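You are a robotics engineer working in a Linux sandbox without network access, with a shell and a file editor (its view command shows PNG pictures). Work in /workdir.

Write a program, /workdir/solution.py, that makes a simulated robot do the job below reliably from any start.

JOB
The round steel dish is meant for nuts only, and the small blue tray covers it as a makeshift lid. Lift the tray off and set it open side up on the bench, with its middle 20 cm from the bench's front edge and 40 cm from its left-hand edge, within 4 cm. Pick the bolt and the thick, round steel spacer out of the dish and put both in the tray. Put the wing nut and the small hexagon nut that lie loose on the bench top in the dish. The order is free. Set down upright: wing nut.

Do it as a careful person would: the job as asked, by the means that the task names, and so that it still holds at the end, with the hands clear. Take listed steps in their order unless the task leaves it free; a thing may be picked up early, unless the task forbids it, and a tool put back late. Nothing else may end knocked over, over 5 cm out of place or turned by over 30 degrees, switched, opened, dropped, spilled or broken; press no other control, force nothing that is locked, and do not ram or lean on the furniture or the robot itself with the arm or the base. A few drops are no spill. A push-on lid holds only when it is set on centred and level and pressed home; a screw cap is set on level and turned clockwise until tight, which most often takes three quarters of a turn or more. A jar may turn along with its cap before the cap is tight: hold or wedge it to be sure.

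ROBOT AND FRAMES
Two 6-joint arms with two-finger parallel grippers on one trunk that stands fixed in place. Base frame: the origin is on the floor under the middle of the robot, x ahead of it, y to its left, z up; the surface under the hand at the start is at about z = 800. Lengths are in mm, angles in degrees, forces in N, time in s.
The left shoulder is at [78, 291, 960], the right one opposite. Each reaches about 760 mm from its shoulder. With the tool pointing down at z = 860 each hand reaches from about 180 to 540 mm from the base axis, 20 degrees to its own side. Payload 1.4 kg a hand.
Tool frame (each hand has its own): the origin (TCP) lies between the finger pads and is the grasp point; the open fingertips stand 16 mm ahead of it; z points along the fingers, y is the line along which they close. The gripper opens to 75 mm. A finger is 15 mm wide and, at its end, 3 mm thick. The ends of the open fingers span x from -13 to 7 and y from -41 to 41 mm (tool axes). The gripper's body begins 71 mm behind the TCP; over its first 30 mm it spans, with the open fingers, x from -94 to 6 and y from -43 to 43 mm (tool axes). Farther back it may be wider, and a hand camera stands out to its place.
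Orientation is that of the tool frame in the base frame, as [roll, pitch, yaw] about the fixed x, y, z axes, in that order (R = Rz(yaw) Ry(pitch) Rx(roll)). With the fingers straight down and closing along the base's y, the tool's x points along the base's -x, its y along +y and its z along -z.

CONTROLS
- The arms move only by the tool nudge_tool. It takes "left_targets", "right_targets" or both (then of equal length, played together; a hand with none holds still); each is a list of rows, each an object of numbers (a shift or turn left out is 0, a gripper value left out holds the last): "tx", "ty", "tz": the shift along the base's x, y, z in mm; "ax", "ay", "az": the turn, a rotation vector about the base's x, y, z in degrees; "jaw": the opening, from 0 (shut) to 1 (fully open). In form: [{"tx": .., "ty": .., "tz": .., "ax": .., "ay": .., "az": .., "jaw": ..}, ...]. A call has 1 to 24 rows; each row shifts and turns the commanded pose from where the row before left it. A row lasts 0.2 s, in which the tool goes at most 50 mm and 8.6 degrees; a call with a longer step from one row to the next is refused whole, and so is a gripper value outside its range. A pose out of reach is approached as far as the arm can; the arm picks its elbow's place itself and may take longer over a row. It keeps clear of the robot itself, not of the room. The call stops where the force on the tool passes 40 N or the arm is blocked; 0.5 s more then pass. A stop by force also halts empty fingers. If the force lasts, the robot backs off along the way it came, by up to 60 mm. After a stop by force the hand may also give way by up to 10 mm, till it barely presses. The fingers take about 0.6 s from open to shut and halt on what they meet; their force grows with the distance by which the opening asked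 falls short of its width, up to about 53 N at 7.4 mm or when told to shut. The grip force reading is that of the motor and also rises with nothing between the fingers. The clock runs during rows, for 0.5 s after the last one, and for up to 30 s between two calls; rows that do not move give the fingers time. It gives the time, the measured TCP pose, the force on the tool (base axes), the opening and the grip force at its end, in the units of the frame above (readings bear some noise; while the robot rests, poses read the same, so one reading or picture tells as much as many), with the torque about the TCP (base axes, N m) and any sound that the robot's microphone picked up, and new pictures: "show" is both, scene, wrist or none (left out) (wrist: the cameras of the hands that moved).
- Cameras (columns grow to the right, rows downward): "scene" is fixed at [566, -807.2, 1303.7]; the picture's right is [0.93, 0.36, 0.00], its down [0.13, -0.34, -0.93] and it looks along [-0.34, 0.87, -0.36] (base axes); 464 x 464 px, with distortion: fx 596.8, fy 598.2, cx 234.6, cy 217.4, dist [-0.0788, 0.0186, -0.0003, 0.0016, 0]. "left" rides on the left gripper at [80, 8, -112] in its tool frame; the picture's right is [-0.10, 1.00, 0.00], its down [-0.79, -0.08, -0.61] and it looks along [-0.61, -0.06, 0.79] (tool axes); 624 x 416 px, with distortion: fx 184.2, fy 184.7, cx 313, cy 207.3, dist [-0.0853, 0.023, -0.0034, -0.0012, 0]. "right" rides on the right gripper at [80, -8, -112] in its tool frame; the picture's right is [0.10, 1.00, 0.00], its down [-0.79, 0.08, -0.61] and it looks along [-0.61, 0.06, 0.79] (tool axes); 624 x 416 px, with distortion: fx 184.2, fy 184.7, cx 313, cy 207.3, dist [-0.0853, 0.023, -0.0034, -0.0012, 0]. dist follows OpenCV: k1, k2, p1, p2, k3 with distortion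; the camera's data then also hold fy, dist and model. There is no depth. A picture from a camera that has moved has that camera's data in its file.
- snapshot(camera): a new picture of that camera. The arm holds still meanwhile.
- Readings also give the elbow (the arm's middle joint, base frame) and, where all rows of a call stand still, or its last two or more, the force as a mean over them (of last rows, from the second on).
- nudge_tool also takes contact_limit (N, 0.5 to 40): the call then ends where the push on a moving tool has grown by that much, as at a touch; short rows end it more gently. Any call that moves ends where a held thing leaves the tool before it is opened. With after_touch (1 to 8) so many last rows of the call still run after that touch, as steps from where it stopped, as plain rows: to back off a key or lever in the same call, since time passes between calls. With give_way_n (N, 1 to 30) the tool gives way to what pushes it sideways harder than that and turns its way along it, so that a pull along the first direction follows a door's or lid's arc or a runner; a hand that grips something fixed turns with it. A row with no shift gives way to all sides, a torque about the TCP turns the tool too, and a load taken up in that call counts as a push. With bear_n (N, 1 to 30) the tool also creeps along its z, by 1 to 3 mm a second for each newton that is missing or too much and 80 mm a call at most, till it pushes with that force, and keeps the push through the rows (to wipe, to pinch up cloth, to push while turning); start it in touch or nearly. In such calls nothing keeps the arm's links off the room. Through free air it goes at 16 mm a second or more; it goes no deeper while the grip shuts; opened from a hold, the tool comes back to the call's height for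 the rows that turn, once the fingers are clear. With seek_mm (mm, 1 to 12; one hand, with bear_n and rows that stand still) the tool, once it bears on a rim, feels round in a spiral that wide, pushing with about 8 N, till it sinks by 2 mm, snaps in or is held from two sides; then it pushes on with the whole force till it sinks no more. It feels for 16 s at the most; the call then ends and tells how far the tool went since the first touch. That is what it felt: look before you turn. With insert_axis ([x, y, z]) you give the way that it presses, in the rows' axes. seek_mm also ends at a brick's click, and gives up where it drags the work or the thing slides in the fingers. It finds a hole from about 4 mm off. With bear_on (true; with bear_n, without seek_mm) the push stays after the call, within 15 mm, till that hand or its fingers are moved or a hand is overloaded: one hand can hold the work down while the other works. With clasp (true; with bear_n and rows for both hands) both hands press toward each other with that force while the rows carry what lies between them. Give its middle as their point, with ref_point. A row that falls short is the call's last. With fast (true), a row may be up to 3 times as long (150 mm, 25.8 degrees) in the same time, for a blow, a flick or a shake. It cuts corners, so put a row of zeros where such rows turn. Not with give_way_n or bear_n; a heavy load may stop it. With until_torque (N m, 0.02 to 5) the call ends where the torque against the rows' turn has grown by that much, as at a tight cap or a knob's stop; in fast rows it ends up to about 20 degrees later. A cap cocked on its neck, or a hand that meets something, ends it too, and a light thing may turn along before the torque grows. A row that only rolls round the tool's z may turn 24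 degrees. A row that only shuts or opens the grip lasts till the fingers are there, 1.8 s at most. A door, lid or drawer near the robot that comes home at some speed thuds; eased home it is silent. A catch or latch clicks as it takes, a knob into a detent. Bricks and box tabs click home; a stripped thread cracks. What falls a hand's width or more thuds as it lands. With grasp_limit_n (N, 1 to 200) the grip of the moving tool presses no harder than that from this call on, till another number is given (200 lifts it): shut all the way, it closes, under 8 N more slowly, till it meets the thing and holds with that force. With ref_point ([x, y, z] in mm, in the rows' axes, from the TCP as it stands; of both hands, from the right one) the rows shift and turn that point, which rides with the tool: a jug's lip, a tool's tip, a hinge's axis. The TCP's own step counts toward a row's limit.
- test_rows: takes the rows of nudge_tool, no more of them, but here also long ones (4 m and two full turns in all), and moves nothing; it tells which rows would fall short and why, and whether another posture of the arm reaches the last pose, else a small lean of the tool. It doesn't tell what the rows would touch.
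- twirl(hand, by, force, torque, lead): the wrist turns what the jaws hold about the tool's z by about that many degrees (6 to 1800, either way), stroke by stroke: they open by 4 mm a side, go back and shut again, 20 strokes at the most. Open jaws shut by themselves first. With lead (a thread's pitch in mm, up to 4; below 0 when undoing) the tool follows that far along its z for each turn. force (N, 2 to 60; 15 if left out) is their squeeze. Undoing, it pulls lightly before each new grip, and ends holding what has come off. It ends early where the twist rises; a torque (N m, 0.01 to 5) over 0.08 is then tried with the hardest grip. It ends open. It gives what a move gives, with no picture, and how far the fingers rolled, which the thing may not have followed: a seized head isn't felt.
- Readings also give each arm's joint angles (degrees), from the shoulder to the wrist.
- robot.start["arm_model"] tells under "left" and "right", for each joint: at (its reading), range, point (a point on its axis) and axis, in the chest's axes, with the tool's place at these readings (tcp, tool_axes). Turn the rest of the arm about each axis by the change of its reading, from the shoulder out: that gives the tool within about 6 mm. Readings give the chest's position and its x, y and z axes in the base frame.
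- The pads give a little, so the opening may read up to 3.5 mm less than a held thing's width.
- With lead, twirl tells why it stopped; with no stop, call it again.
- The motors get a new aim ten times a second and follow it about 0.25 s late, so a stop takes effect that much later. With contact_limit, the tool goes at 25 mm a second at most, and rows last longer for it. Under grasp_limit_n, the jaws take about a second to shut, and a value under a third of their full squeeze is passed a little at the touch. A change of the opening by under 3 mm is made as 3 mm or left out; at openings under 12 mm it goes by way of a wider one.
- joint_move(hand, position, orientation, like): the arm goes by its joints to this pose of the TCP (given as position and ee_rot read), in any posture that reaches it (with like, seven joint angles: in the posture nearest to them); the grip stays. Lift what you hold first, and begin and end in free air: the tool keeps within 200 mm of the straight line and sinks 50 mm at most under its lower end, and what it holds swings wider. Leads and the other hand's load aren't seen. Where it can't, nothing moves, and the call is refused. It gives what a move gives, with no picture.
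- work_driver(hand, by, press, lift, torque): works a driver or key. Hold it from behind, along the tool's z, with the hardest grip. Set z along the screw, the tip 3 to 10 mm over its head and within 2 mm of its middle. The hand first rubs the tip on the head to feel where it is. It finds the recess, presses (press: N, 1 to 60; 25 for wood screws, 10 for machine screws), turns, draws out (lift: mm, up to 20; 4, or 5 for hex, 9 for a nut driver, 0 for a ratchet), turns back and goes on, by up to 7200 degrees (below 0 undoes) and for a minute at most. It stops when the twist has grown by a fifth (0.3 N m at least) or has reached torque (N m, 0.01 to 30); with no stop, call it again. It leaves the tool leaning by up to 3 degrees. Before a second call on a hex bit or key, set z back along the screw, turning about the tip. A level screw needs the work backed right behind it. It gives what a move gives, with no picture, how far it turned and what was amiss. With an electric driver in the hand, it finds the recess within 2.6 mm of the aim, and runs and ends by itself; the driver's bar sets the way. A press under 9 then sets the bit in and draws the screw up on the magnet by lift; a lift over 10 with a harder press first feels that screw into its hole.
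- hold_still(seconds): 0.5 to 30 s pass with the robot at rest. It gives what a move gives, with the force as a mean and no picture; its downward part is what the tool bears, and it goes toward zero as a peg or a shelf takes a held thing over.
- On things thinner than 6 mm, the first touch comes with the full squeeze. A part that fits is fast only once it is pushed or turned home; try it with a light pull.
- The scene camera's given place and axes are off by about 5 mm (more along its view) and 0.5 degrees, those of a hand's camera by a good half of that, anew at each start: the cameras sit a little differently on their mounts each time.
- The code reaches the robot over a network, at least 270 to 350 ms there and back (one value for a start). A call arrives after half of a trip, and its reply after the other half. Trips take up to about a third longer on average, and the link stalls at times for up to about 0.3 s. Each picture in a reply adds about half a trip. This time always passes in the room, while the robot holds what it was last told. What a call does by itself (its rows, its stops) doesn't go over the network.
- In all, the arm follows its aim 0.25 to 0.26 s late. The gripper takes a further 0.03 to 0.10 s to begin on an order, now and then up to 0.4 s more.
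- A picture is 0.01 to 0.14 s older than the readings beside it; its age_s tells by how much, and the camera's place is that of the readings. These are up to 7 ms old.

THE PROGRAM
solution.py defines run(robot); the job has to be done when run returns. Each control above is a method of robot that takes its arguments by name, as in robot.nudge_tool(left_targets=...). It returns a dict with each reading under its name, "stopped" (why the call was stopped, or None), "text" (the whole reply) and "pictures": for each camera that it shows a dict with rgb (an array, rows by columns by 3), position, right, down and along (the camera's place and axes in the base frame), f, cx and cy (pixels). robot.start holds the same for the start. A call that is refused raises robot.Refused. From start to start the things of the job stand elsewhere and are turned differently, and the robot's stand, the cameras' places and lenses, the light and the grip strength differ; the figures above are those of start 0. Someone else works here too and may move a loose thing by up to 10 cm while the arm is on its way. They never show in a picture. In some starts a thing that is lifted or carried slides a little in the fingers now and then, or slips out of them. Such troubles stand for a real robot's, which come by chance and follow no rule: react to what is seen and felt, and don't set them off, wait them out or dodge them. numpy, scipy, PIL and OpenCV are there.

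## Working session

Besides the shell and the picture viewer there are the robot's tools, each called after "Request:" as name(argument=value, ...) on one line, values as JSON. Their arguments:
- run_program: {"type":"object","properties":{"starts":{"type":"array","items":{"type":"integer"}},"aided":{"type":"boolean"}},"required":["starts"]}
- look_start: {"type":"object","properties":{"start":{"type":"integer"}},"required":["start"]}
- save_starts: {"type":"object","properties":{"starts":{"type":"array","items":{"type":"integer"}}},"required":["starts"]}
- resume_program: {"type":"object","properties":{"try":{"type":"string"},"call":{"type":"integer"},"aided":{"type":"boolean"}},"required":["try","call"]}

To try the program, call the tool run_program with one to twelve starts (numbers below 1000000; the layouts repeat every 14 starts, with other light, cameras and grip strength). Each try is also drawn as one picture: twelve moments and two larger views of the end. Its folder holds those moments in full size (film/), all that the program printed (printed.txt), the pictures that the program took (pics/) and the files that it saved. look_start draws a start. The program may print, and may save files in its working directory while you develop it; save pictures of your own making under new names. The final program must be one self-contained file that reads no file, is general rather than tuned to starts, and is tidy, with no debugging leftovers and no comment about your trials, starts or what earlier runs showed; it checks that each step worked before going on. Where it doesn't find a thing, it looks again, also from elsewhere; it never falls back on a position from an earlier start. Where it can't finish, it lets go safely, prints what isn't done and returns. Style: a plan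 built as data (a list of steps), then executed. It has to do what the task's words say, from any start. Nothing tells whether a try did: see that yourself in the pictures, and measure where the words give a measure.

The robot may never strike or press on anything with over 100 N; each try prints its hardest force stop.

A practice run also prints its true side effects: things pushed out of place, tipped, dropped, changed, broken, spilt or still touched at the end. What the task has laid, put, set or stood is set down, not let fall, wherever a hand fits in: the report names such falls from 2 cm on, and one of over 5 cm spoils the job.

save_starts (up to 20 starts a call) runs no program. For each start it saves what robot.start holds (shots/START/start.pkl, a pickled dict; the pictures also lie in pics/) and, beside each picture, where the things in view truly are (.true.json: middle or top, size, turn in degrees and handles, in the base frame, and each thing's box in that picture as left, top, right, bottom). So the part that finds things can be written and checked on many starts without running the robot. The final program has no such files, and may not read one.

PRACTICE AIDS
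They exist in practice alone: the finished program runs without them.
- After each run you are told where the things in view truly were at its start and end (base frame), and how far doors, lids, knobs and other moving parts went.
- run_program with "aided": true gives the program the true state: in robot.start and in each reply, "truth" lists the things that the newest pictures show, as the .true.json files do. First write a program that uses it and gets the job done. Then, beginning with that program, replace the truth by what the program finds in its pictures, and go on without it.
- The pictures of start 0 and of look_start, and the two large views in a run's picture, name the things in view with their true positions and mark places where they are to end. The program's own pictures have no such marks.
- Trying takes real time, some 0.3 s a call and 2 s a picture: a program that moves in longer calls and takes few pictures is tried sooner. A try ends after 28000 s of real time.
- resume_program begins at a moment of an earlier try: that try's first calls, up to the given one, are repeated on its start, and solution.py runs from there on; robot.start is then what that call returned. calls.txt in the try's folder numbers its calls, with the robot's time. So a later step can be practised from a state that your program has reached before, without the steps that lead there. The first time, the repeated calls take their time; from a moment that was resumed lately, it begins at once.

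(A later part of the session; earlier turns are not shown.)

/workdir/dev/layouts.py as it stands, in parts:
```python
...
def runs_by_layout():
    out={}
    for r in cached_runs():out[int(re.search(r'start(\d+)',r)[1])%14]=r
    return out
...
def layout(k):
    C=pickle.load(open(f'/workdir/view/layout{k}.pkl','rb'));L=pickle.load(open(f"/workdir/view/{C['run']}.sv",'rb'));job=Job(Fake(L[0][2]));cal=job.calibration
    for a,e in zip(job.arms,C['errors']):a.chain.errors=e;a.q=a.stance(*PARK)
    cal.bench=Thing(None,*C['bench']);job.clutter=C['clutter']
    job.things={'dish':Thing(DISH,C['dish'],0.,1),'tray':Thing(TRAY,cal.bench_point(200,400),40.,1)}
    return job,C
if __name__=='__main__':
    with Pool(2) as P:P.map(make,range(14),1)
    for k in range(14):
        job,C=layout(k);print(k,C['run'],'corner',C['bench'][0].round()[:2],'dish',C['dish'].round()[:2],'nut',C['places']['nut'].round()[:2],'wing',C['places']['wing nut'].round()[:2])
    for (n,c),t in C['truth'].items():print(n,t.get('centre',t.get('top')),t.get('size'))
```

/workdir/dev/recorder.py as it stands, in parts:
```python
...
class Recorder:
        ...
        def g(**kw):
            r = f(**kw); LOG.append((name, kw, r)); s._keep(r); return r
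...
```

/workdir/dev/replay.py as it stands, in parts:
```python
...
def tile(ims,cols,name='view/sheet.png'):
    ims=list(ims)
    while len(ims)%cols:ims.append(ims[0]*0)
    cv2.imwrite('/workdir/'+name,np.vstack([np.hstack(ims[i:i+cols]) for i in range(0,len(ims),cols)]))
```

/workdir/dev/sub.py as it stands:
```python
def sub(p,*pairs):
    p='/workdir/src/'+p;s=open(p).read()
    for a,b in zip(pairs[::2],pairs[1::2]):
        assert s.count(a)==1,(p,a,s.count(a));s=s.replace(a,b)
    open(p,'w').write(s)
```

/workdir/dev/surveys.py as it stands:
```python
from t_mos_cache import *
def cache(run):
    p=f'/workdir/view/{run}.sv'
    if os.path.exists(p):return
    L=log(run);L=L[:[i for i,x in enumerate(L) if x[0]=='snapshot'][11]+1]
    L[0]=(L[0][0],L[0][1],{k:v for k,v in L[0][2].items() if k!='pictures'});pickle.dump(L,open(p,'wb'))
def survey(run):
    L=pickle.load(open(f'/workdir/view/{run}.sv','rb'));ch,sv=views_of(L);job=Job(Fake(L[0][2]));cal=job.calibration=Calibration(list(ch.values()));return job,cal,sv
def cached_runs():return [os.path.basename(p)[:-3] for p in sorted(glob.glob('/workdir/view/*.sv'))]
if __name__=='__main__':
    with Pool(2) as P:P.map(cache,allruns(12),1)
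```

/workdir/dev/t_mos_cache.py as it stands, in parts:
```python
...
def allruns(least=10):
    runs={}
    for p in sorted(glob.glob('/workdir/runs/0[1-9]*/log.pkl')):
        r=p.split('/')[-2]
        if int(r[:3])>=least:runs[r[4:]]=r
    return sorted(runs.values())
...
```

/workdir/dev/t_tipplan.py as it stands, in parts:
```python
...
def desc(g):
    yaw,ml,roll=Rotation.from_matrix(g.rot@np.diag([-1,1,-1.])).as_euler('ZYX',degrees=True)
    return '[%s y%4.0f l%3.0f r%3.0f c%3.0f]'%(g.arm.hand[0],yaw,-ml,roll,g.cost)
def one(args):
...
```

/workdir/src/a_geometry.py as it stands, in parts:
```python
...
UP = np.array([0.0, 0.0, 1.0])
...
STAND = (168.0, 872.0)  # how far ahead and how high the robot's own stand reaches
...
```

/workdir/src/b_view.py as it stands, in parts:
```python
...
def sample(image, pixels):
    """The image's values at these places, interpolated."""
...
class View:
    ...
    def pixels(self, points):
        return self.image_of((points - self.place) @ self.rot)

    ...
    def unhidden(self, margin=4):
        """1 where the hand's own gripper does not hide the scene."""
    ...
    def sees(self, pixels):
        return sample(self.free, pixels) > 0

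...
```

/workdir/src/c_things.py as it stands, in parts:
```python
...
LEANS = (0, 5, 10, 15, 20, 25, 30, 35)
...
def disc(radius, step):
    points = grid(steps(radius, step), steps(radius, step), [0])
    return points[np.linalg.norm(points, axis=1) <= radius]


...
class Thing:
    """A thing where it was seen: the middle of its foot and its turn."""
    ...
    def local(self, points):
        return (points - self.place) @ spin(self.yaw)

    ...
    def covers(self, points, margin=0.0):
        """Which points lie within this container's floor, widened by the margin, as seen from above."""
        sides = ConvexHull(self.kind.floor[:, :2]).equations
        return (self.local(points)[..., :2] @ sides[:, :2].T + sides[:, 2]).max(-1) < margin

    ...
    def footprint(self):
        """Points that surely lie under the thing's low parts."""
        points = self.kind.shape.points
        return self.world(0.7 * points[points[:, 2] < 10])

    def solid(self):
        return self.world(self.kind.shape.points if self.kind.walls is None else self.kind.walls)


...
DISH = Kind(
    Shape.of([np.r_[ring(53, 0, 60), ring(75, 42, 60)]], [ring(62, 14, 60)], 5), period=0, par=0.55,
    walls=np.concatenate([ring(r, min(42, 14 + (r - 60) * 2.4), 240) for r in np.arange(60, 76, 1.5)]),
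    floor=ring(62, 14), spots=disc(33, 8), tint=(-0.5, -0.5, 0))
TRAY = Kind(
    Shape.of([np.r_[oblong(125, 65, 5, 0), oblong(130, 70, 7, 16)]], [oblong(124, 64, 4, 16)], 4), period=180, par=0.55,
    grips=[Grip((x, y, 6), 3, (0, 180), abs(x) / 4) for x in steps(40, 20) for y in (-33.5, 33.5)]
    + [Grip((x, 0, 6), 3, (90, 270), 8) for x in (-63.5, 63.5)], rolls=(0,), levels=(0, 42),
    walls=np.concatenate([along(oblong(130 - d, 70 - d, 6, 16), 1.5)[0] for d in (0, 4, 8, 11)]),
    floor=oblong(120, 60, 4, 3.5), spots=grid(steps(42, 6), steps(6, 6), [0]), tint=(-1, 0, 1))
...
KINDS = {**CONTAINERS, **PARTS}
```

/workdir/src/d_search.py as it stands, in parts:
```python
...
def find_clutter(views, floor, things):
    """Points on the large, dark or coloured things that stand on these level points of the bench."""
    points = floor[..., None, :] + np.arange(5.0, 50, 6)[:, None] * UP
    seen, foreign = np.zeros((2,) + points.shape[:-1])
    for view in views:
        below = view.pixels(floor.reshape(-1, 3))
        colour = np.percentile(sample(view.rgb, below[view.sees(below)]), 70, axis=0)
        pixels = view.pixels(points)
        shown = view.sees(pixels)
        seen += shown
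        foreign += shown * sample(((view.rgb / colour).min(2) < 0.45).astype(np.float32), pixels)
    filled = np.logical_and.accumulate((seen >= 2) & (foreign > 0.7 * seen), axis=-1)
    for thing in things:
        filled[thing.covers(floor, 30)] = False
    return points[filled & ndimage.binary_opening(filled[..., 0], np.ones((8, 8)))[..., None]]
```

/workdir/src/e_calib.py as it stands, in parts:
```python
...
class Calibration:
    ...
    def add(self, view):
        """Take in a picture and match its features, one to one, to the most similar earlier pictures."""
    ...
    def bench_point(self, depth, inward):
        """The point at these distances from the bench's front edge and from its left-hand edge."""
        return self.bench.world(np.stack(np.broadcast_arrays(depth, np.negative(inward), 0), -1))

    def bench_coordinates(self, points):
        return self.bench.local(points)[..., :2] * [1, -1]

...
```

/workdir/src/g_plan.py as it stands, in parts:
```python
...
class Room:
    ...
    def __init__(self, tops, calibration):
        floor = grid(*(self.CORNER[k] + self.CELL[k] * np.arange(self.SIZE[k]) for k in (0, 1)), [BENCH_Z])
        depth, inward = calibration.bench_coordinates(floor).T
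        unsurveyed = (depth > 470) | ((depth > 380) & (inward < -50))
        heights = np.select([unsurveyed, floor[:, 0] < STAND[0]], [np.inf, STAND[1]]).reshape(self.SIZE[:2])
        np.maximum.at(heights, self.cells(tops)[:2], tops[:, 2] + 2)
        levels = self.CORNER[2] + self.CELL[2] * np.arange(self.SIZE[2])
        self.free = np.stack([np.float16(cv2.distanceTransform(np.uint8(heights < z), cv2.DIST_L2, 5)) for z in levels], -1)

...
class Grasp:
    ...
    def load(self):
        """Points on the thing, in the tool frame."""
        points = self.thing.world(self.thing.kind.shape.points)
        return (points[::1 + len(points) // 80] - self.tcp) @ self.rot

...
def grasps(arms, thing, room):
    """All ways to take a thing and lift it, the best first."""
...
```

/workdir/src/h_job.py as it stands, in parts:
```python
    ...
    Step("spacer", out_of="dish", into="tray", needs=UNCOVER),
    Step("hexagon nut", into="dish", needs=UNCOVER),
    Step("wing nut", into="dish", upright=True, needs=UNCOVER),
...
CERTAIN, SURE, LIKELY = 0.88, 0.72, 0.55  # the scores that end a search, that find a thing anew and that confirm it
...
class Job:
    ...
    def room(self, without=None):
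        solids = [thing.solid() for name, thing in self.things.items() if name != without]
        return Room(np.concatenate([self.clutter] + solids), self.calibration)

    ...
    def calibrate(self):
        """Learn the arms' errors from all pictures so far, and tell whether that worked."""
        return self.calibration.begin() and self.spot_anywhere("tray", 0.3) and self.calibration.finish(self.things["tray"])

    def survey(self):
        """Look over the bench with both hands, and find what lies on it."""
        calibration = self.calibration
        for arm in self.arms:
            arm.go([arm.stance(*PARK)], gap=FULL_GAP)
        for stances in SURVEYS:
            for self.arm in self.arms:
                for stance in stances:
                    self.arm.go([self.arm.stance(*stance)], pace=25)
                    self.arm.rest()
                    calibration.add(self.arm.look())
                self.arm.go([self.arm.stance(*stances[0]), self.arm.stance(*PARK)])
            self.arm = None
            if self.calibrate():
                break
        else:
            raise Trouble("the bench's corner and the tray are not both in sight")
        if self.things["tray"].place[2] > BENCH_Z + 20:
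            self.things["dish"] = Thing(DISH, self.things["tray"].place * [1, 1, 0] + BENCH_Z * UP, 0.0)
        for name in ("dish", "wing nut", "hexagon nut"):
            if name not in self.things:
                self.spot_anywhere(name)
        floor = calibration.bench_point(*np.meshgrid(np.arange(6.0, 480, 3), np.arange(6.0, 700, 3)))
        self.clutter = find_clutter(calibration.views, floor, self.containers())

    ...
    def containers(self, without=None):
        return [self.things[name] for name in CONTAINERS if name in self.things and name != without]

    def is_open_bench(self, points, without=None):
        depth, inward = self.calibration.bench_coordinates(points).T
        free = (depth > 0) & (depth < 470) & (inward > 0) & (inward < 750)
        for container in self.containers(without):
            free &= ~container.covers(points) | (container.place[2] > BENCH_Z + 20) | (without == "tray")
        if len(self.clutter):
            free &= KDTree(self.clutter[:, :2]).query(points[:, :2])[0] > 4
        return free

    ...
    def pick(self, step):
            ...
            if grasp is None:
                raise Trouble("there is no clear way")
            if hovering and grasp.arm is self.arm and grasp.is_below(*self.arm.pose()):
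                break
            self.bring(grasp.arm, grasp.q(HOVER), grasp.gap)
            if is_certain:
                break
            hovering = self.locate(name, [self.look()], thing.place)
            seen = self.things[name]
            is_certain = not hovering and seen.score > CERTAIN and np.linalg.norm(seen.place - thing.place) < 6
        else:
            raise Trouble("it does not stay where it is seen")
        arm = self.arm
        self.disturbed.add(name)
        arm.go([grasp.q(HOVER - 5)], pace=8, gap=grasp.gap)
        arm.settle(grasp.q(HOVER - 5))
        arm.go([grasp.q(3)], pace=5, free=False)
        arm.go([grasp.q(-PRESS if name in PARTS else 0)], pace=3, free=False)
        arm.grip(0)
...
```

```bash
cd /workdir/dev; export OMP_NUM_THREADS=1 OPENBLAS_NUM_THREADS=1; cat > t_sweep.py <<'EOF'
from layouts import *
def seg(p,a,b):
    t=np.clip((p-a)@(b-a)/((b-a)@(b-a)),0,1);return np.linalg.norm(p-a-t*(b-a))
def free(job,C,p,r):
    d=C['dish'];P=C['places'];dep,inw=job.calibration.bench_coordinates(p)
    if dep<r or inw<r:return False
    if np.linalg.norm(p-d)<75+r or np.linalg.norm(p-d-[100,170,0])<31+r:return False
    if seg(p,d+[165,5,0],d+[165,82,0])<17+r or seg(p,d+[165,-115,0],d+[165,5,0])<4+r:return False
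    if seg(p,d+[220,-120,0],d+[220,70,0])<17+r:return False
    return not job.things['tray'].covers(p,r+5)
def one(k):
    job,C=layout(k);rng=np.random.default_rng(k);room=job.room();out=[]
    for name,tn,r in(('hexagon nut','nut',12),('wing nut','wing nut',21)):
        for o in disc(100,14):
            p=C['places'][tn]+o
            if not free(job,C,p,r):continue
            t=Thing(KINDS[name][0],p,rng.uniform(0,360));g=grasps(job.arms,t,room)
            out.append((name,p,t.yaw,g[0].cost if g else np.inf,job.is_open_bench(t.footprint()).all(),np.degrees(np.arccos(-g[0].rot[2,2])) if g else 0))
    im=np.full((360,330,3),255,np.uint8);px=lambda p:(int((400-p[1])*.7),int((p[0]*-1+760)*.6))
    for p in job.clutter:cv2.circle(im,px(p),1,(160,160,160),-1)
    for t in job.things.values():
        for p in t.solid():cv2.circle(im,px(p),1,(200,120,0),-1)
    for p in job.calibration.bench_point(np.r_[np.arange(0,500,5.),np.zeros(100)],np.r_[np.zeros(100),np.arange(0,500,5.)]):cv2.circle(im,px(p),1,(0,0,0),-1)
    for name,p,yaw,c,ok,lean in out:
        col=(255,0,255) if not ok else (0,0,255) if np.isinf(c) else (0,160,255) if c>60 else (0,160,0)
        cv2.circle(im,px(p),3,col,-1 if name[0]=='h' else 1)
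    bad=[o for o in out if np.isinf(o[3]) or not o[4]]
    cv2.putText(im,f'{k}: {len(bad)}/{len(out)}',(5,16),0,.5,(0,0,0),1);return im,len(bad),len(out),bad
if __name__=='__main__':
    ks=list(map(int,sys.argv[1:])) or range(14)
    with Pool(2) as P:R=P.map(one,ks,1)
    tile([r[0] for r in R],min(5,len(R)));print(sum(r[1] for r in R),sum(r[2] for r in R));pickle.dump({k:r[3] for k,r in zip(ks,R)},open('../view/bad.pkl','wb'))
EOF
time python3 t_sweep.py
```

```text
18 3031/workdir/dev/t_sweep.py:18: RuntimeWarning: invalid value encountered in arccos
  out.append((name,p,t.yaw,g[0].cost if g else np.inf,job.is_open_bench(t.footprint()).all(),np.degrees(np.arccos(-g[0].rot[2,2])) if g else 0))
/workdir/dev/t_sweep.py:18: RuntimeWarning: invalid value encountered in arccos
  out.append((name,p,t.yaw,g[0].cost if g else np.inf,job.is_open_bench(t.footprint()).all(),np.degrees(np.arccos(-g[0].rot[2,2])) if g else 0))

real	3m3.047s
user	5m47.940s
sys	0m0.364s
```

View /workdir/view/sheet.png

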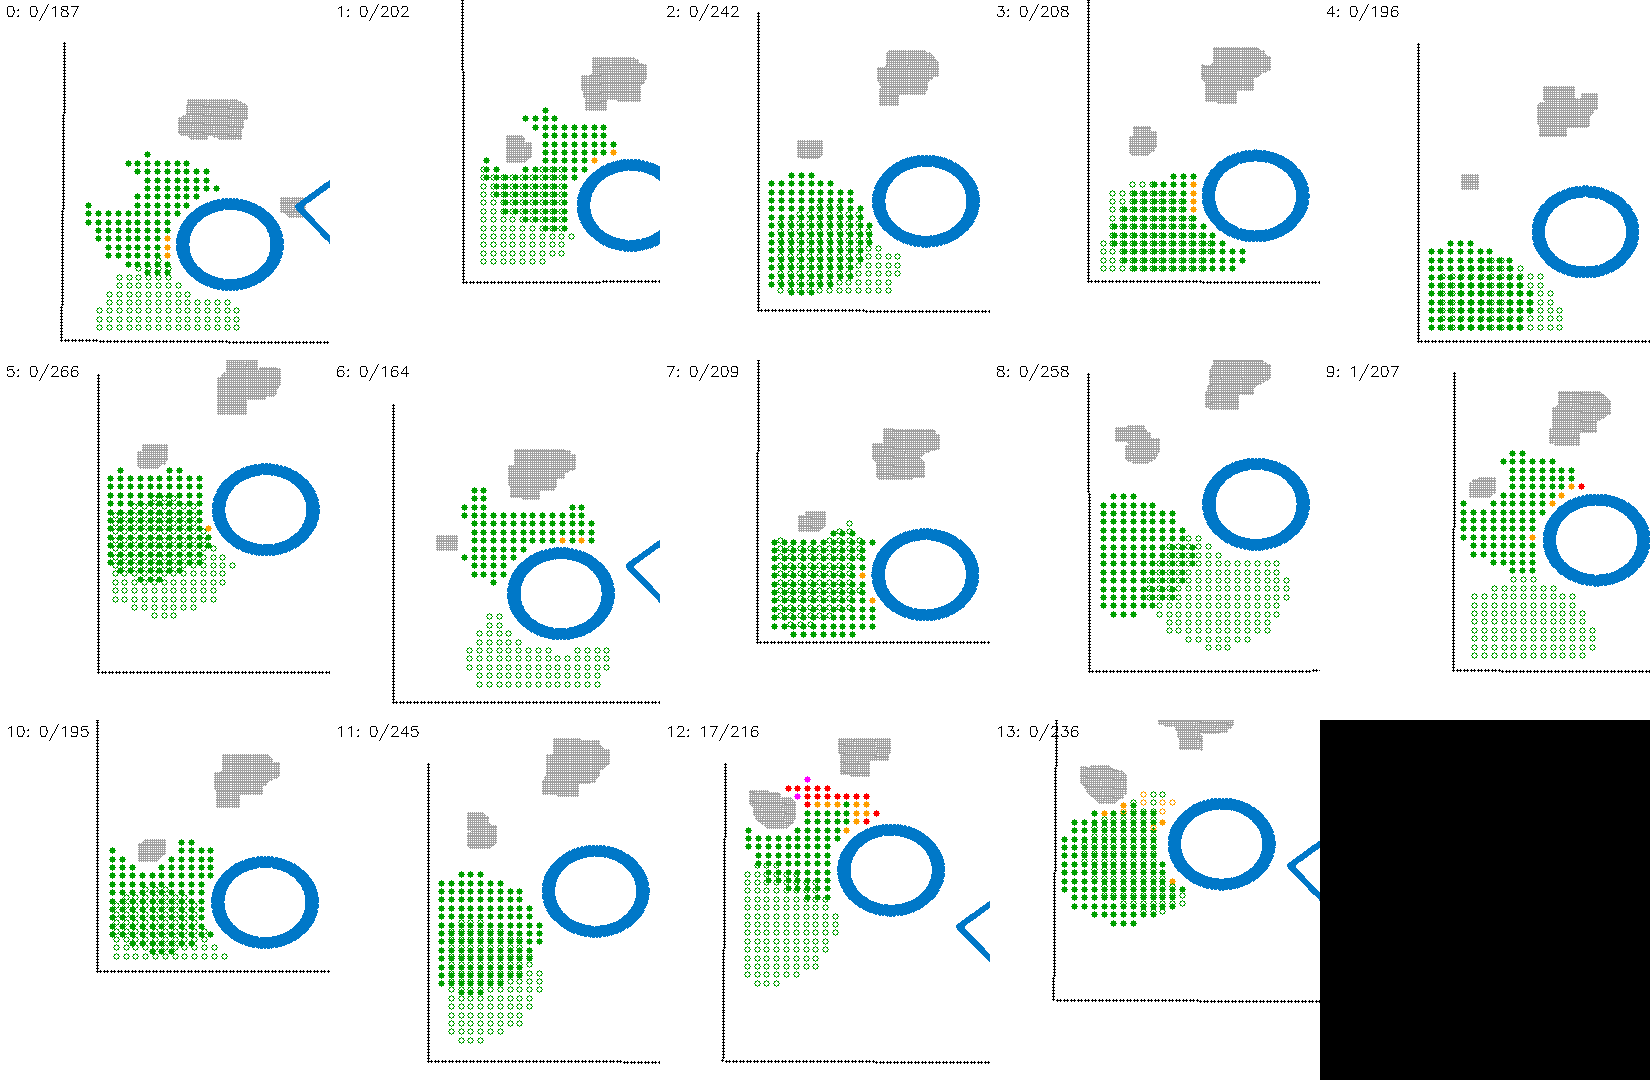

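```bash
cd /workdir/dev; export OMP_NUM_THREADS=1 OPENBLAS_NUM_THREADS=1; cat > z8.py <<'EOF'
from layouts import *
import replay
job,C=layout(12);bad=pickle.load(open('../view/bad.pkl','rb'))[12]
def desc(g):
    yaw,ml,roll=Rotation.from_matrix(g.rot@np.diag([-1,1,-1.])).as_euler('ZYX',degrees=True)
    return '[%s y%4.0f l%3.0f r%3.0f c%3.0f]'%(g.arm.hand[0],yaw,-ml,roll,g.cost)
room=job.room();real=job.calibration.bench_coordinates
job.calibration.bench_coordinates=lambda p:real(p)-[60,0];room2=job.room()
for name,p,yaw,*_ in bad+[('hexagon nut',np.array([628,154,800.]),4)]:
    txt=''
    for r,leans in((room,LEANS),(room2,LEANS),(room,range(0,56,5)),(room2,range(0,56,5))):
        g=grasps(job.arms,Thing(replace(KINDS[name][0],leans=leans),p,yaw),r);txt+=desc(g[0]) if g else '[%22s]'%''
    print(p.round(),round(yaw%60),txt)
ch=job.arms[0].chain;print(ch.low,ch.high)
EOF
python3 z8.py; python3 - <<'EOF'
import cv2
im=cv2.imread('/workdir/runs/022_start110/film/00_0s.png');print(im.shape)
EOF
ls /workdir/runs/022_start110/pics | head -20
```

```text
[591. 105. 800.] 42 [                      ][                      ][                      ][                      ]
[605.  91. 800.] 35 [                      ][                      ][l y -85 l 45 r  7 c159][l y -85 l 45 r  7 c159]
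[619. 189. 800.] 14 [                      ][l y  14 l 35 r  0 c 76][l y -46 l 55 r 14 c 88][l y  14 l 35 r  0 c 76]
[633. 105. 800.] 10 [                      ][l y  10 l 35 r -7 c 47][l y  10 l 50 r  7 c 63][l y  10 l 40 r  0 c 37]
[633. 119. 800.] 42 [                      ][l y -18 l 35 r -7 c 50][l y  42 l 50 r-14 c125][l y -18 l 40 r -7 c 49]
[633. 133. 800.] 38 [                      ][l y -22 l 35 r -0 c 32][l y -22 l 50 r  0 c 58][l y -22 l 35 r -0 c 32]
[633. 147. 800.] 45 [                      ][l y -15 l 35 r  0 c 31][l y -15 l 55 r  0 c 49][l y -15 l 35 r  0 c 31]
[633. 161. 800.] 9 [                      ][l y   9 l 35 r -0 c 33][l y   9 l 50 r  0 c 46][l y   9 l 35 r -0 c 33]
[633. 175. 800.] 39 [                      ][l y -21 l 30 r -0 c 32][l y -21 l 55 r  0 c 59][l y -21 l 30 r -0 c 32]
[633. 189. 800.] 52 [                      ][l y -68 l 25 r 14 c 55][l y  -8 l 55 r 14 c 84][l y -68 l 25 r 14 c 55]
[633. 203. 800.] 8 [                      ][l y -52 l 25 r 14 c 89][l y -52 l 50 r 14 c134][l y -52 l 25 r 14 c 89]
[647. 161. 800.] 44 [                      ][l y -16 l 35 r -0 c 32][l y -16 l 55 r  7 c 75][l y -16 l 35 r -0 c 32]
[647. 175. 800.] 39 [                      ][l y -21 l 35 r -0 c 32][l y -21 l 55 r  7 c 81][l y -21 l 35 r -0 c 32]
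[647. 189. 800.] 11 [                      ][l y -49 l 35 r  7 c 47][l y  11 l 55 r-14 c 78][l y -49 l 40 r  0 c 37]
[647. 203. 800.] 20 [                      ][l y -40 l 35 r -0 c 44][l y  20 l 55 r-14 c 90][l y -40 l 35 r -0 c 44]
[647. 217. 800.] 46 [                      ][l y -14 l 35 r -0 c 95][l y -14 l 55 r  0 c 67][l y -14 l 55 r  0 c 53]
[661. 189. 800.] 46 [                      ][l y -14 l 35 r -0 c 34][                      ][l y -14 l 35 r -0 c 34]
[628. 154. 800.] 4 [                      ][l y   4 l 35 r  0 c 32][l y   4 l 40 r -0 c 55][l y   4 l 35 r  0 c 32]
[-143.  -83.   38.  -83.   27. -110.] [168. 113. 163.  85. 153. 110.]
(400, 640, 3)
000_left.json
000_left.png
000_right.json
000_right.png
000_scene.json
000_scene.png
006_left.json
006_left.png
010_left.json
010_left.png
014_left.json
014_left.png
018_left.json
018_left.png
022_left.json
022_left.png
025_left.json
025_left.png
031_right.json
031_right.png
```

```bash
cd /workdir/dev; export OMP_NUM_THREADS=1 OPENBLAS_NUM_THREADS=1; cat > z9.py <<'EOF'
from layouts import *
def one(k):
    run=runs_by_layout()[k];job,cal,sv=survey(run)
    for a,c in zip(job.arms,cal.chains):a.chain=c
    for v in sv:cal.add(v)
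    assert job.calibrate()
    floor=cal.bench_point(*np.meshgrid(np.arange(680,-20,-1.5),np.arange(-60,800,1.5),indexing='ij'))
    L=[]
    for v in sv:
        px=v.pixels(floor);s=v.sees(px);L.append(np.where(s[...,None],sample(v.rgb,px),np.nan))
    im=np.nan_to_num(np.nanmedian(L,0))[...,::-1].astype('u1').copy()
    for d in(470,540):cv2.line(im,(0,int((680-d)/1.5)),(600,int((680-d)/1.5)),(0,0,255))
    for i in range(0,800,100):cv2.putText(im,str(i),(int((i+60)/1.5),460),0,.4,(0,0,255))
    pickle.dump({v.index:(v.rot,v.place) for v in sv},open(f'/workdir/view/layout{k}.poses','wb'))
    return im
if __name__=='__main__':
    with Pool(2) as P:R=P.map(one,range(14),1)
    tile([R[k] for k in(0,4,8,11,12,13)],3)
EOF
python3 z9.py 2>&1 | grep -v -i warn | tail -3
```

```text
  im=np.nan_to_num(np.nanmedian(L,0))[...,::-1].astype('u1').copy()
  im=np.nan_to_num(np.nanmedian(L,0))[...,::-1].astype('u1').copy()
```

View /workdir/view/sheet.png

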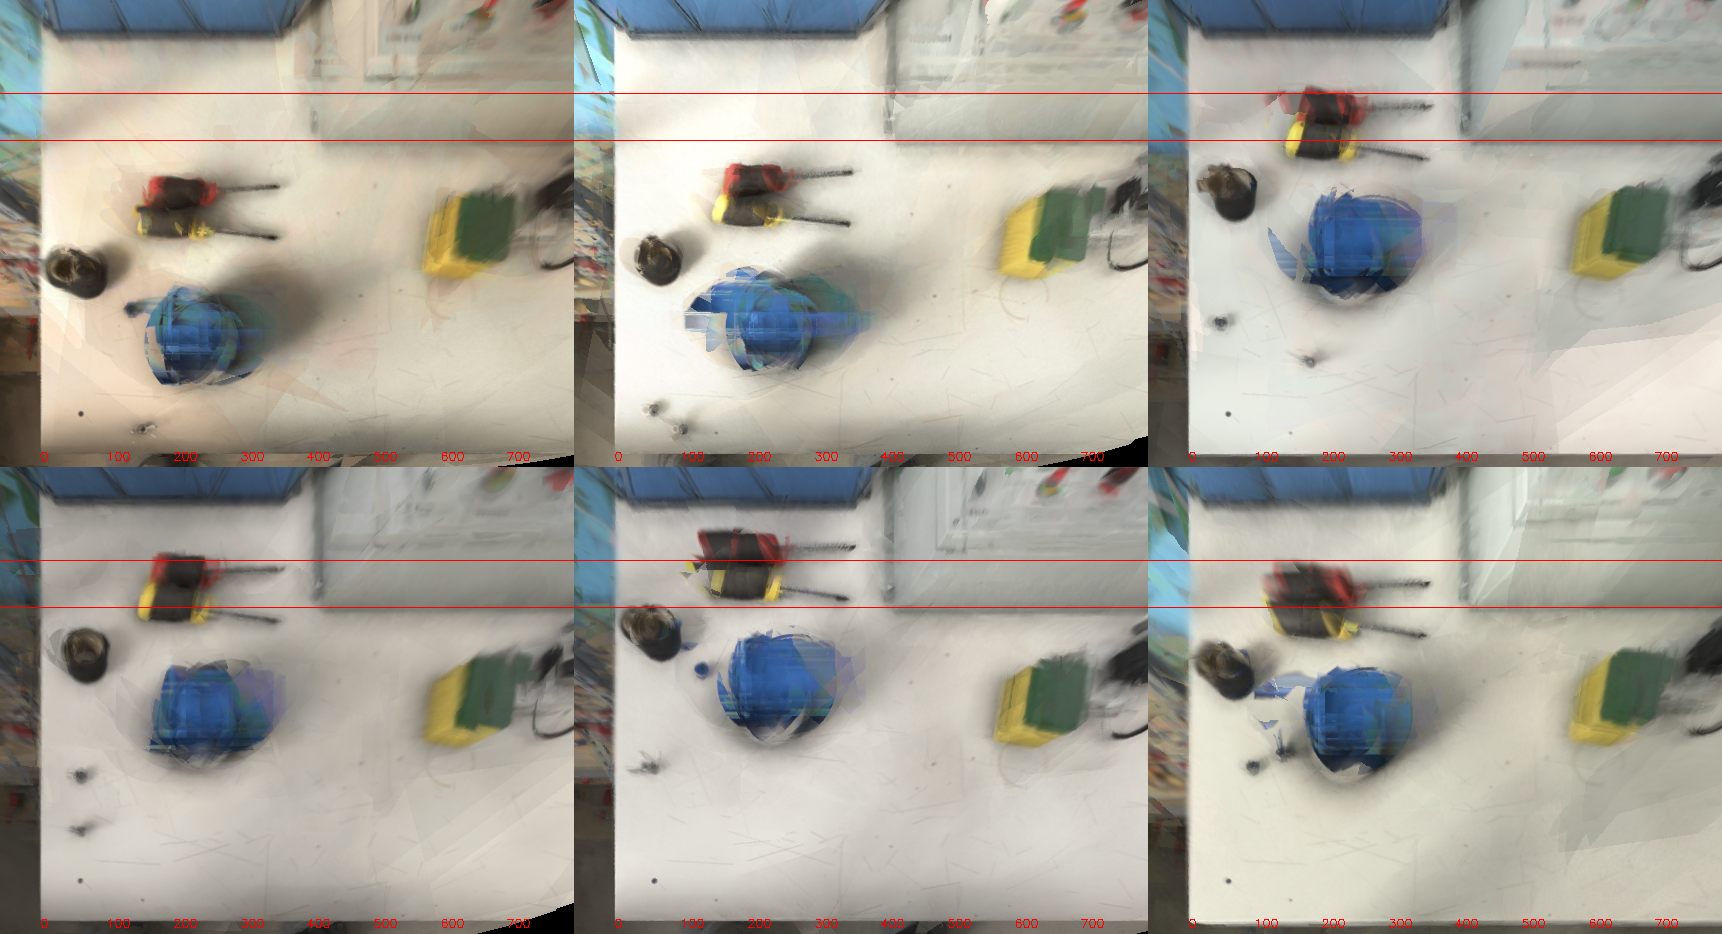

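```bash
cd /workdir/dev; export OMP_NUM_THREADS=1 OPENBLAS_NUM_THREADS=1; sed -n 1,148p ../src/b_view.py | head -110; cat > z10.py <<'EOF'
from layouts import *
def posed(k):
    job,C=layout(k);_,_,sv=survey(C['run']);P=pickle.load(open(f'/workdir/view/layout{k}.poses','rb'))
    for v in sv:v.rot,v.place=P[v.index]
    job.things['tray']=Thing(TRAY,C['dish']+[0,0,42],90.,1);return job,C,sv
def one(k):
    job,C,views=posed(k);cal=job.calibration
    floor=cal.bench_point(*np.meshgrid(np.arange(600,6,-3.),np.arange(6,420,3.),indexing='ij'))
    points = floor[..., None, :] + np.arange(5.0, 50, 6)[:, None] * UP
    seen, foreign = np.zeros((2,) + points.shape[:-1])
    for view in views:
        below = view.pixels(floor.reshape(-1, 3))
        colour = np.percentile(sample(view.rgb, below[view.sees(below)]), 70, axis=0)
        pixels = view.pixels(points);shown = view.sees(pixels);seen += shown
        foreign += shown * sample(((view.rgb / colour).min(2) < 0.45).astype(np.float32), pixels)
    r=foreign/np.maximum(seen,1);im=np.dstack([r[...,0]*255,(r[...,0]>.7)*255,(r[...,1]>.7)*255]).astype('u1')
    return cv2.resize(im,None,fx=2,fy=2,interpolation=0)
if __name__=='__main__':
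    with Pool(2) as P:R=P.map(one,range(14),1)
    tile(R,7)
EOF
python3 z10.py 2>&1 | tail -3
```

```text
# ---------------------------------------------------------------- pictures

# A finger's outline in the tool frame: z, x of its slanted front edge, and its thickness.
FINGER = np.array([[16, -6, 2.6], [8, -13, 3.8], [0, -17.5, 5], [-10, -23.5, 6.7],
                   [-28, -35, 13.6], [-50, -60, 23], [-71, -90, 23]], float)
FINGER_BACK = 6.5


def finger_points(gap, side):
    """The corners of one finger's cross sections."""
    return np.array([[x, side * (gap / 2 + y), z] for z, front, thickness in FINGER
                     for x, y in ((front, 0), (FINGER_BACK, 0), (FINGER_BACK, thickness))])


def sample(image, pixels):
    """The image's values at these places, interpolated."""
    count = pixels.size // 2
    padded = np.zeros((count // 1024 + 1, 1024, 2), np.float32)
    padded.reshape(-1, 2)[:count] = pixels.reshape(-1, 2)
    values = cv2.remap(image, padded, None, cv2.INTER_LINEAR)
    return values.reshape((-1,) + image.shape[2:])[:count].reshape(pixels.shape[:-1] + image.shape[2:])


def steepest(image, pixels, normals, reach):
    """Where the image falls most steeply along each normal, and how steeply."""
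    along = steps(reach + 0.5, 0.25)
    profile = sample(image, pixels[:, None] + along[:, None] * normals[:, None])
    fall = profile[:, :-4] - profile[:, 4:]
    fall = ndimage.gaussian_filter1d(fall, 1.5, axis=1)
    best, rows = fall.argmax(1).clip(1, fall.shape[1] - 2), np.arange(len(fall))
    before, peak, after = (fall[rows, best + k] for k in (-1, 0, 1))
    offset = along[best + 2] + 0.125 * (before - after) / np.minimum(before - 2 * peak + after, -1e-6)
    is_peak = (peak >= before) & (peak >= after)
    return pixels + (offset * is_peak)[:, None] * normals, peak * is_peak


class View:
    """A hand camera's picture, with the best estimate of where it was taken."""

    def __init__(self, reply, chain):
        picture = reply["pictures"][chain.hand]
        self.chain, self.q = chain, chain.joints(reply)
        self.gap = reply[chain.hand + "_finger_gap"]
        self.rgb = np.ascontiguousarray(picture["rgb"], np.uint8)
        self.white = float(np.percentile(self.rgb.mean(2), 90))
        self.focal = np.array([picture["f"], picture["fy"]])
        self.centre = np.array([picture["cx"], picture["cy"]])
        self.dist = np.array(picture["dist"], float)
        self.rot = turn(turn_vector(np.transpose([picture[key] for key in ("right", "down", "along")])))
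        self.place = np.array(picture["position"], float)
        tool, tcp = chain.forward(self.q)[:2]
        self.mount_rot, self.mount_place = tool.T @ self.rot, tool.T @ (self.place - tcp)
        self.slack = np.zeros(6)  # this picture's own small turn and shift
        self.free = self.unhidden()

    def unlikeness(self, other):
        return np.linalg.norm(self.place - other.place) + 4 * np.linalg.norm(turn_vector(self.rot @ other.rot.T))

    def coarseness(self, points):
        """How poorly the points show: their distance, and more where the look is flat or far off the middle."""
        sight = unit(points - self.place)
        squareness = -sight[..., 2] * np.sqrt((sight @ self.rot[:, 2]).clip(0))
        return np.linalg.norm(points - self.place, axis=-1) / squareness.clip(0.01)

    def image_of(self, local):
        """The pixels of points given in the camera's axes."""
        k1, k2, p1, p2, k3 = self.dist
        depth = np.maximum(local[..., 2], 0.3 * np.linalg.norm(local, axis=-1))
        x, y = local[..., 0] / depth, local[..., 1] / depth
        r2 = x * x + y * y
        gain = 1 + r2 * (k1 + r2 * (k2 + r2 * k3))
        return self.centre + self.focal * np.stack([x * gain + 2 * p1 * x * y + p2 * (r2 + 2 * x * x),
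                                                    y * gain + 2 * p2 * x * y + p1 * (r2 + 2 * y * y)], -1)

    def pixels(self, points):
        return self.image_of((points - self.place) @ self.rot)

    def tool_pixels(self, points, shift=None):
        shift = self.chain.mount_shift if shift is None else shift
        return self.image_of((points - self.mount_place - shift) @ self.mount_rot)

    def rays(self, pixels):
        """Unit rays through the pixels, in the camera's axes."""
        flat = cv2.undistortPointsIter(((pixels - self.centre) / self.focal)[:, None], np.eye(3), self.dist,
                                       None, None, (cv2.TERM_CRITERIA_COUNT, 30, 0))[:, 0]
        return unit(np.c_[flat, np.ones(len(flat))])

    def unhidden(self, margin=4):
        """1 where the hand's own gripper does not hide the scene."""
        hidden = np.zeros(self.rgb.shape[:2], np.uint8)
        parts = [finger_points(self.gap, side)[k:k + 6] for side in (-1, 1) for k in range(0, 18, 3)]
        parts += [grid([-94, FINGER_BACK], [-52, 52], [-68, -101]), grid([-80, -10], [-36, 36], [-101, -150])]
        for part in parts:
            cv2.fillConvexPoly(hidden, cv2.convexHull(self.tool_pixels(part).round().astype(np.int32)), 1)
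        hidden[[0, -1]] = hidden[:, [0, -1]] = 1
        return (cv2.distanceTransform(1 - hidden, cv2.DIST_L2, 3) > margin).astype(np.uint8)

    def covered(self, points):
        """1 where a convex thing with these corners shows."""
        return cv2.fillConvexPoly(np.zeros_like(self.free), cv2.convexHull(self.pixels(points).round().astype(np.int32)), 1)

    def sees(self, pixels):
        return sample(self.free, pixels) > 0

    def tinted(self, tint=(0.33, 0.34, 0.33)):
        """A mix of red, green and blue; by default the brightness."""
        return cv2.GaussianBlur(self.rgb @ np.float32(tint), (0, 0), 0.7)

    def features(self):
        """Rays to the picture's features and their looks, in a projection that keeps shapes as the camera turns."""
```

View /workdir/view/sheet.png

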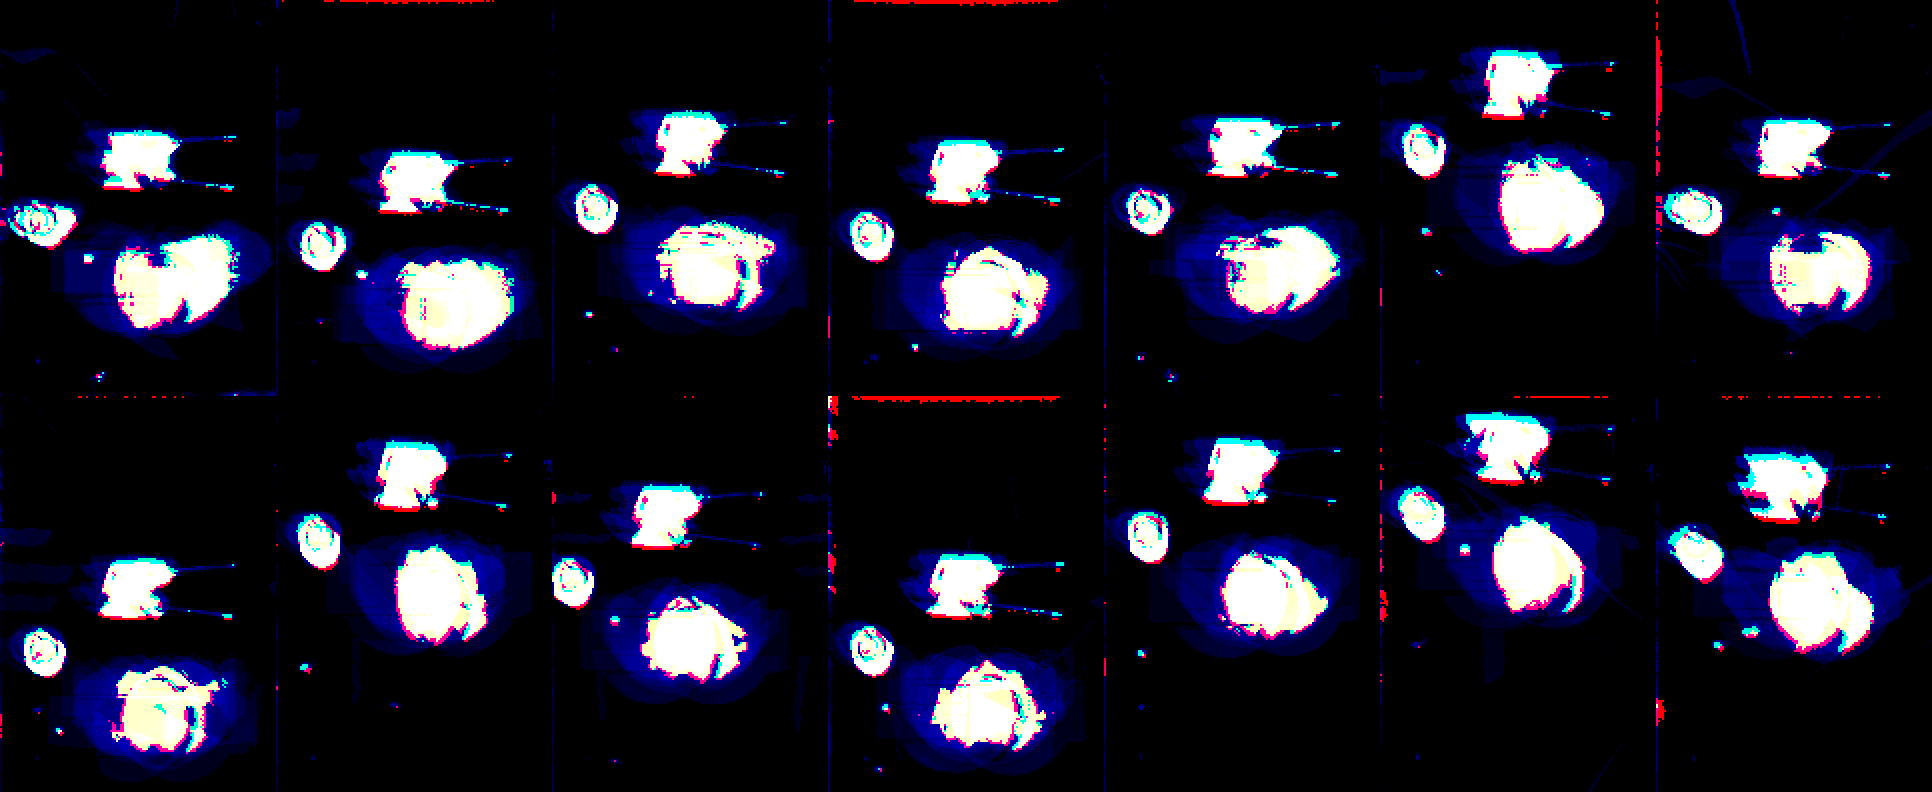

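```bash
cd /workdir/dev; export OMP_NUM_THREADS=1 OPENBLAS_NUM_THREADS=1; grep -n "bench_coordinates\|bench_point" ../src/e_calib.py; sed -n 1,75p ../src/e_calib.py; cat > poses.py <<'EOF'
from layouts import *
def make(run):
    p=f'/workdir/view/{run}.poses'
    if os.path.exists(p):return
    job,cal,sv=survey(run)
    for v in sv:cal.add(v)
    assert job.calibrate(),run
    t=job.things['tray']
    pickle.dump(dict(poses={v.index:(v.rot,v.place) for v in sv},bench=(cal.bench.place,cal.bench.yaw),tray=(t.place,t.yaw),errors=[c.errors for c in cal.chains],shift=[c.mount_shift for c in cal.chains]),open(p,'wb'))
def posed(run):
    job,cal,sv=survey(run);C=pickle.load(open(f'/workdir/view/{run}.poses','rb'))
    for a,c,e,s in zip(job.arms,cal.chains,C['errors'],C['shift']):a.chain=c;c.errors=e;c.mount_shift=s
    for v in sv:v.rot,v.place=C['poses'][v.index];v.free=v.unhidden(2.5)
    cal.views=sv;cal.bench=Thing(None,*C['bench']);t=Thing(TRAY,*C['tray'],1);job.things={'tray':t,'dish':Thing(DISH,t.place*[1,1,0]+800*UP,0.)}
    return job,cal,sv
if __name__=='__main__':
    with Pool(2) as P:P.map(cache,allruns(12),1);P.map(make,cached_runs(),1)
    print(len(cached_runs()))
EOF
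time timeout 570 python3 poses.py
```

```text
105:    def bench_point(self, depth, inward):
109:    def bench_coordinates(self, points):
# ---------------------------------------------------------------- calibration


def fit_mount(chain, views):
    """Find how the camera sits on the hand from the outline of the open fingers."""
    view = views[0]
    image = np.percentile([v.tinted() for v in views], 80, axis=0).astype(np.float32)
    z = np.arange(15.0, -45, -1.0)
    front, thickness = (np.interp(-z, -FINGER[:, 0], FINGER[:, k]) for k in (1, 2))
    curves = []
    for side in (-1, 1):
        back = np.c_[np.full_like(z, FINGER_BACK), side * (FULL_GAP / 2 + thickness), z]
        tip = grid(np.arange(4.0, -5, -1), [side * FULL_GAP / 2], [TIP])
        slant = np.c_[front, np.full_like(z, side * FULL_GAP / 2), z][z > -22]
        curves += [(back, side), (tip, -side), (slant, -side)]
    points = np.concatenate([curve for curve, _ in curves])
    normals = []
    for curve, side in curves:
        normal = unit(np.gradient(view.tool_pixels(curve), axis=0))[:, ::-1] * [1, -1]
        normals.append(normal * np.sign(normal[:, :1]) * side)
    normals = np.concatenate(normals)
    shifts = grid(steps(6, 1.0), steps(6, 1.0), steps(6, 2.0))
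    pixels = view.tool_pixels(points, shifts[:, None])
    contrast = (sample(image, pixels + 1.5 * normals) - sample(image, pixels - 1.5 * normals)).mean(1)
    fit = np.r_[shifts[contrast.argmax()], 0.0]
    for reach in (3, 2):
        found, strength = steepest(-image, view.tool_pixels(points, fit[:3]), normals, reach)
        good = strength > 0.3 * np.percentile(strength, 80)

        def misses(x):
            off = ((view.tool_pixels(points, x[:3]) - found) * normals).sum(1) + x[3]
            return np.r_[off[good], x[:3] / 3, x[3]]

        fit = least_squares(misses, fit, loss="cauchy", f_scale=0.5).x
    chain.mount_shift = fit[:3]
    for view in views:
        view.free = view.unhidden(margin=2.5)


@dataclass
class Sighting:
    """Rays of one picture to points on a landmark's edges, which are given in the landmark's frame."""

    rays: np.ndarray
    points: np.ndarray
    tangents: np.ndarray
    sigma: np.ndarray  # each point's error, in pixels
    swell: float  # by how many pixels the whole outline may seem too wide or too narrow


class Calibration:
    """Fits the arms' errors to what all pictures show.

    Features seen in two pictures must lie on rays that meet, and the edges of the landmarks
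    (the bench's corner and the tray) must show where their shapes say.
    """

    SLACK = np.array([0.12, 0.12, 0.12, 0.45, 0.45, 0.45])  # play in the joints: degrees, mm
    SLAB = 30.0  # about the bench top's thickness

    def __init__(self, chains):
        self.chains, self.views = chains, []
        self.features, self.links = {}, []
        self.bench = None  # its front left corner
        self.sightings = {}  # by picture and landmark

    def add(self, view):
        """Take in a picture and match its features, one to one, to the most similar earlier pictures."""
        self.place_views([view])
        self.views.append(view)
        rays, marks = view.features()
        if len(rays) < 12:
            return
        for other in sorted(self.features, key=view.unlikeness)[:8]:
            other_rays, other_marks = self.features[other]
76
real	7m9.530s
user	13m30.601s
sys	0m33.976s
```

```bash
cd /workdir/dev; export OMP_NUM_THREADS=1 OPENBLAS_NUM_THREADS=1; sed -n 100,116p ../src/e_calib.py; python3 - <<'EOF'
from sub import sub
sub('../src/g_plan.py',
'''        depth, inward = calibration.bench_coordinates(floor).T
        unsurveyed = (depth > 470) | ((depth > 380) & (inward < -50))
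        heights = np.select([unsurveyed, floor[:, 0] < STAND[0]], [np.inf, STAND[1]]).reshape(self.SIZE[:2])
''','''        heights = np.select([calibration.is_beyond(floor), floor[:, 0] < STAND[0]], [np.inf, STAND[1]]).reshape(self.SIZE[:2])
''')
sub('../src/h_job.py',
'''        free = (depth > 0) & (depth < 470) & (inward > 0) & (inward < 750)
''','''        free = (depth > 0) & (inward > 0) & (inward < 750) & ~self.calibration.is_beyond(points)
''',
'np.arange(6.0, 480, 3), np.arange(6.0, 700, 3)','np.arange(6.0, 590, 3), np.arange(6.0, 700, 3)',
'''            seen = self.things[name]
            is_certain = not hovering and seen.score > CERTAIN and np.linalg.norm(seen.place - thing.place) < 6
''','''            is_certain = not hovering and np.linalg.norm(self.things[name].place - thing.place) < 6
''')
sub('../src/d_search.py',
'''    filled = np.logical_and.accumulate((seen >= 2) & (foreign > 0.7 * seen), axis=-1)
    for thing in things:
        filled[thing.covers(floor, 30)] = False
''','''    filled = ndimage.binary_closing((seen >= 2) & (foreign > 0.7 * seen), np.ones((4, 4, 1)))
    filled = np.logical_and.accumulate(filled, axis=-1)
    for thing in things:  # nor do these count, or their shadows
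        filled[thing.covers(floor, 60)] = False
''')
EOF
```

```text
            own = [view for view in views if view.chain is chain]
            if own:
                for view, rot, place in zip(own, *self.cameras(chain, own, chain.errors)):
                    view.rot, view.place = turn(view.slack[:3]) @ rot, place + view.slack[3:]

    def bench_point(self, depth, inward):
        """The point at these distances from the bench's front edge and from its left-hand edge."""
        return self.bench.world(np.stack(np.broadcast_arrays(depth, np.negative(inward), 0), -1))

    def bench_coordinates(self, points):
        return self.bench.local(points)[..., :2] * [1, -1]

    def find_bench(self):
        """The bright top's front left corner, where two edges end, in an overhead mosaic; or None."""
        xs, ys = np.arange(100.0, 760, 3), np.arange(-420.0, 560, 3)
        layers = overhead(self.views, (view.tinted() / view.white for view in self.views), xs, ys, BENCH_Z)
        mosaic = np.log(middle_layer(layers).astype(np.float32).clip(0.05, 1))
```

```bash
cd /workdir/dev; export OMP_NUM_THREADS=1 OPENBLAS_NUM_THREADS=1; python3 - <<'EOF'
from sub import sub
sub('../src/e_calib.py',
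'''        return self.bench.local(points)[..., :2] * [1, -1]
''','''        return self.bench.local(points)[..., :2] * [1, -1]

    def is_beyond(self, points):
        """Which points lie among the fittings at the back: the shelf, the drawers and the test panel."""
        depth, inward = self.bench_coordinates(points).T
        return depth > np.select([inward < -50, inward < 380], [380, 590], 460)
''')
sub('../src/d_search.py','''    for thing in things:  # nor do these count, or their shadows
''','''    for thing in things:
''','''    """Points on the large, dark or coloured things that stand on these level points of the bench."""
''','''    """Points on large, dark or coloured things on this grid of the bench, save these things and their shadows."""
''')
EOF
cat > t_clut.py <<'EOF'
from poses import *
def one(run):
    job,cal,sv=posed(run)
    floor=cal.bench_point(*np.meshgrid(np.arange(6.,590,3),np.arange(6.,700,3)));c=find_clutter(sv,floor,job.containers());d=job.things['dish'].place
    tape=d+[100,170,0];pts=tape+disc(28,4);cover=(KDTree(c[:,:2]).query(pts[:,:2])[0]<3).mean()
    r=np.linalg.norm((c-tape)[:,:2],axis=1);near=r<70;h=c[near,2].max()-800 if near.any() else 0
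    dep,inw=cal.bench_coordinates(c).T;off=c-d
    false=~near&~((off[:,0]>135)&(np.abs(off[:,1])<140))&(inw<540)&(dep<460)
    im=np.full((200,240,3),255,np.uint8)
    for z in np.unique(c[:,2]):
        m=c[:,2]==z;im[(199-dep[m]/3).astype(int),(inw[m]/3).astype(int)]=int(200-(z-800)*4)
    cv2.circle(im,tuple(int(x) for x in(cal.bench_coordinates(tape)[1]/3,199-cal.bench_coordinates(tape)[0]/3)),10,(0,0,255))
    return run,cover,h,r[near].max() if near.any() else 0,false.sum(),im
with Pool(2) as P:R=P.map(one,cached_runs(),1)
A=np.array([r[1:5] for r in R]);print(np.percentile(A,[0,5,50,95,100],axis=0));print([(r[0],r[4]) for r in R if r[4]])
R.sort(key=lambda r:r[1]-(r[4]>0));tile([r[5] for r in R[:12]+R[-6:]],6)
EOF
time python3 t_clut.py
```

```text
[[ 0.95 41.   34.47  0.  ]
 [ 0.98 41.   35.21  0.  ]
 [ 1.   47.   40.94  0.  ]
 [ 1.   47.   54.54  0.  ]
 [ 1.   47.   56.96  0.  ]]
[]
real	0m29.806s
user	0m54.951s
sys	0m1.713s
```

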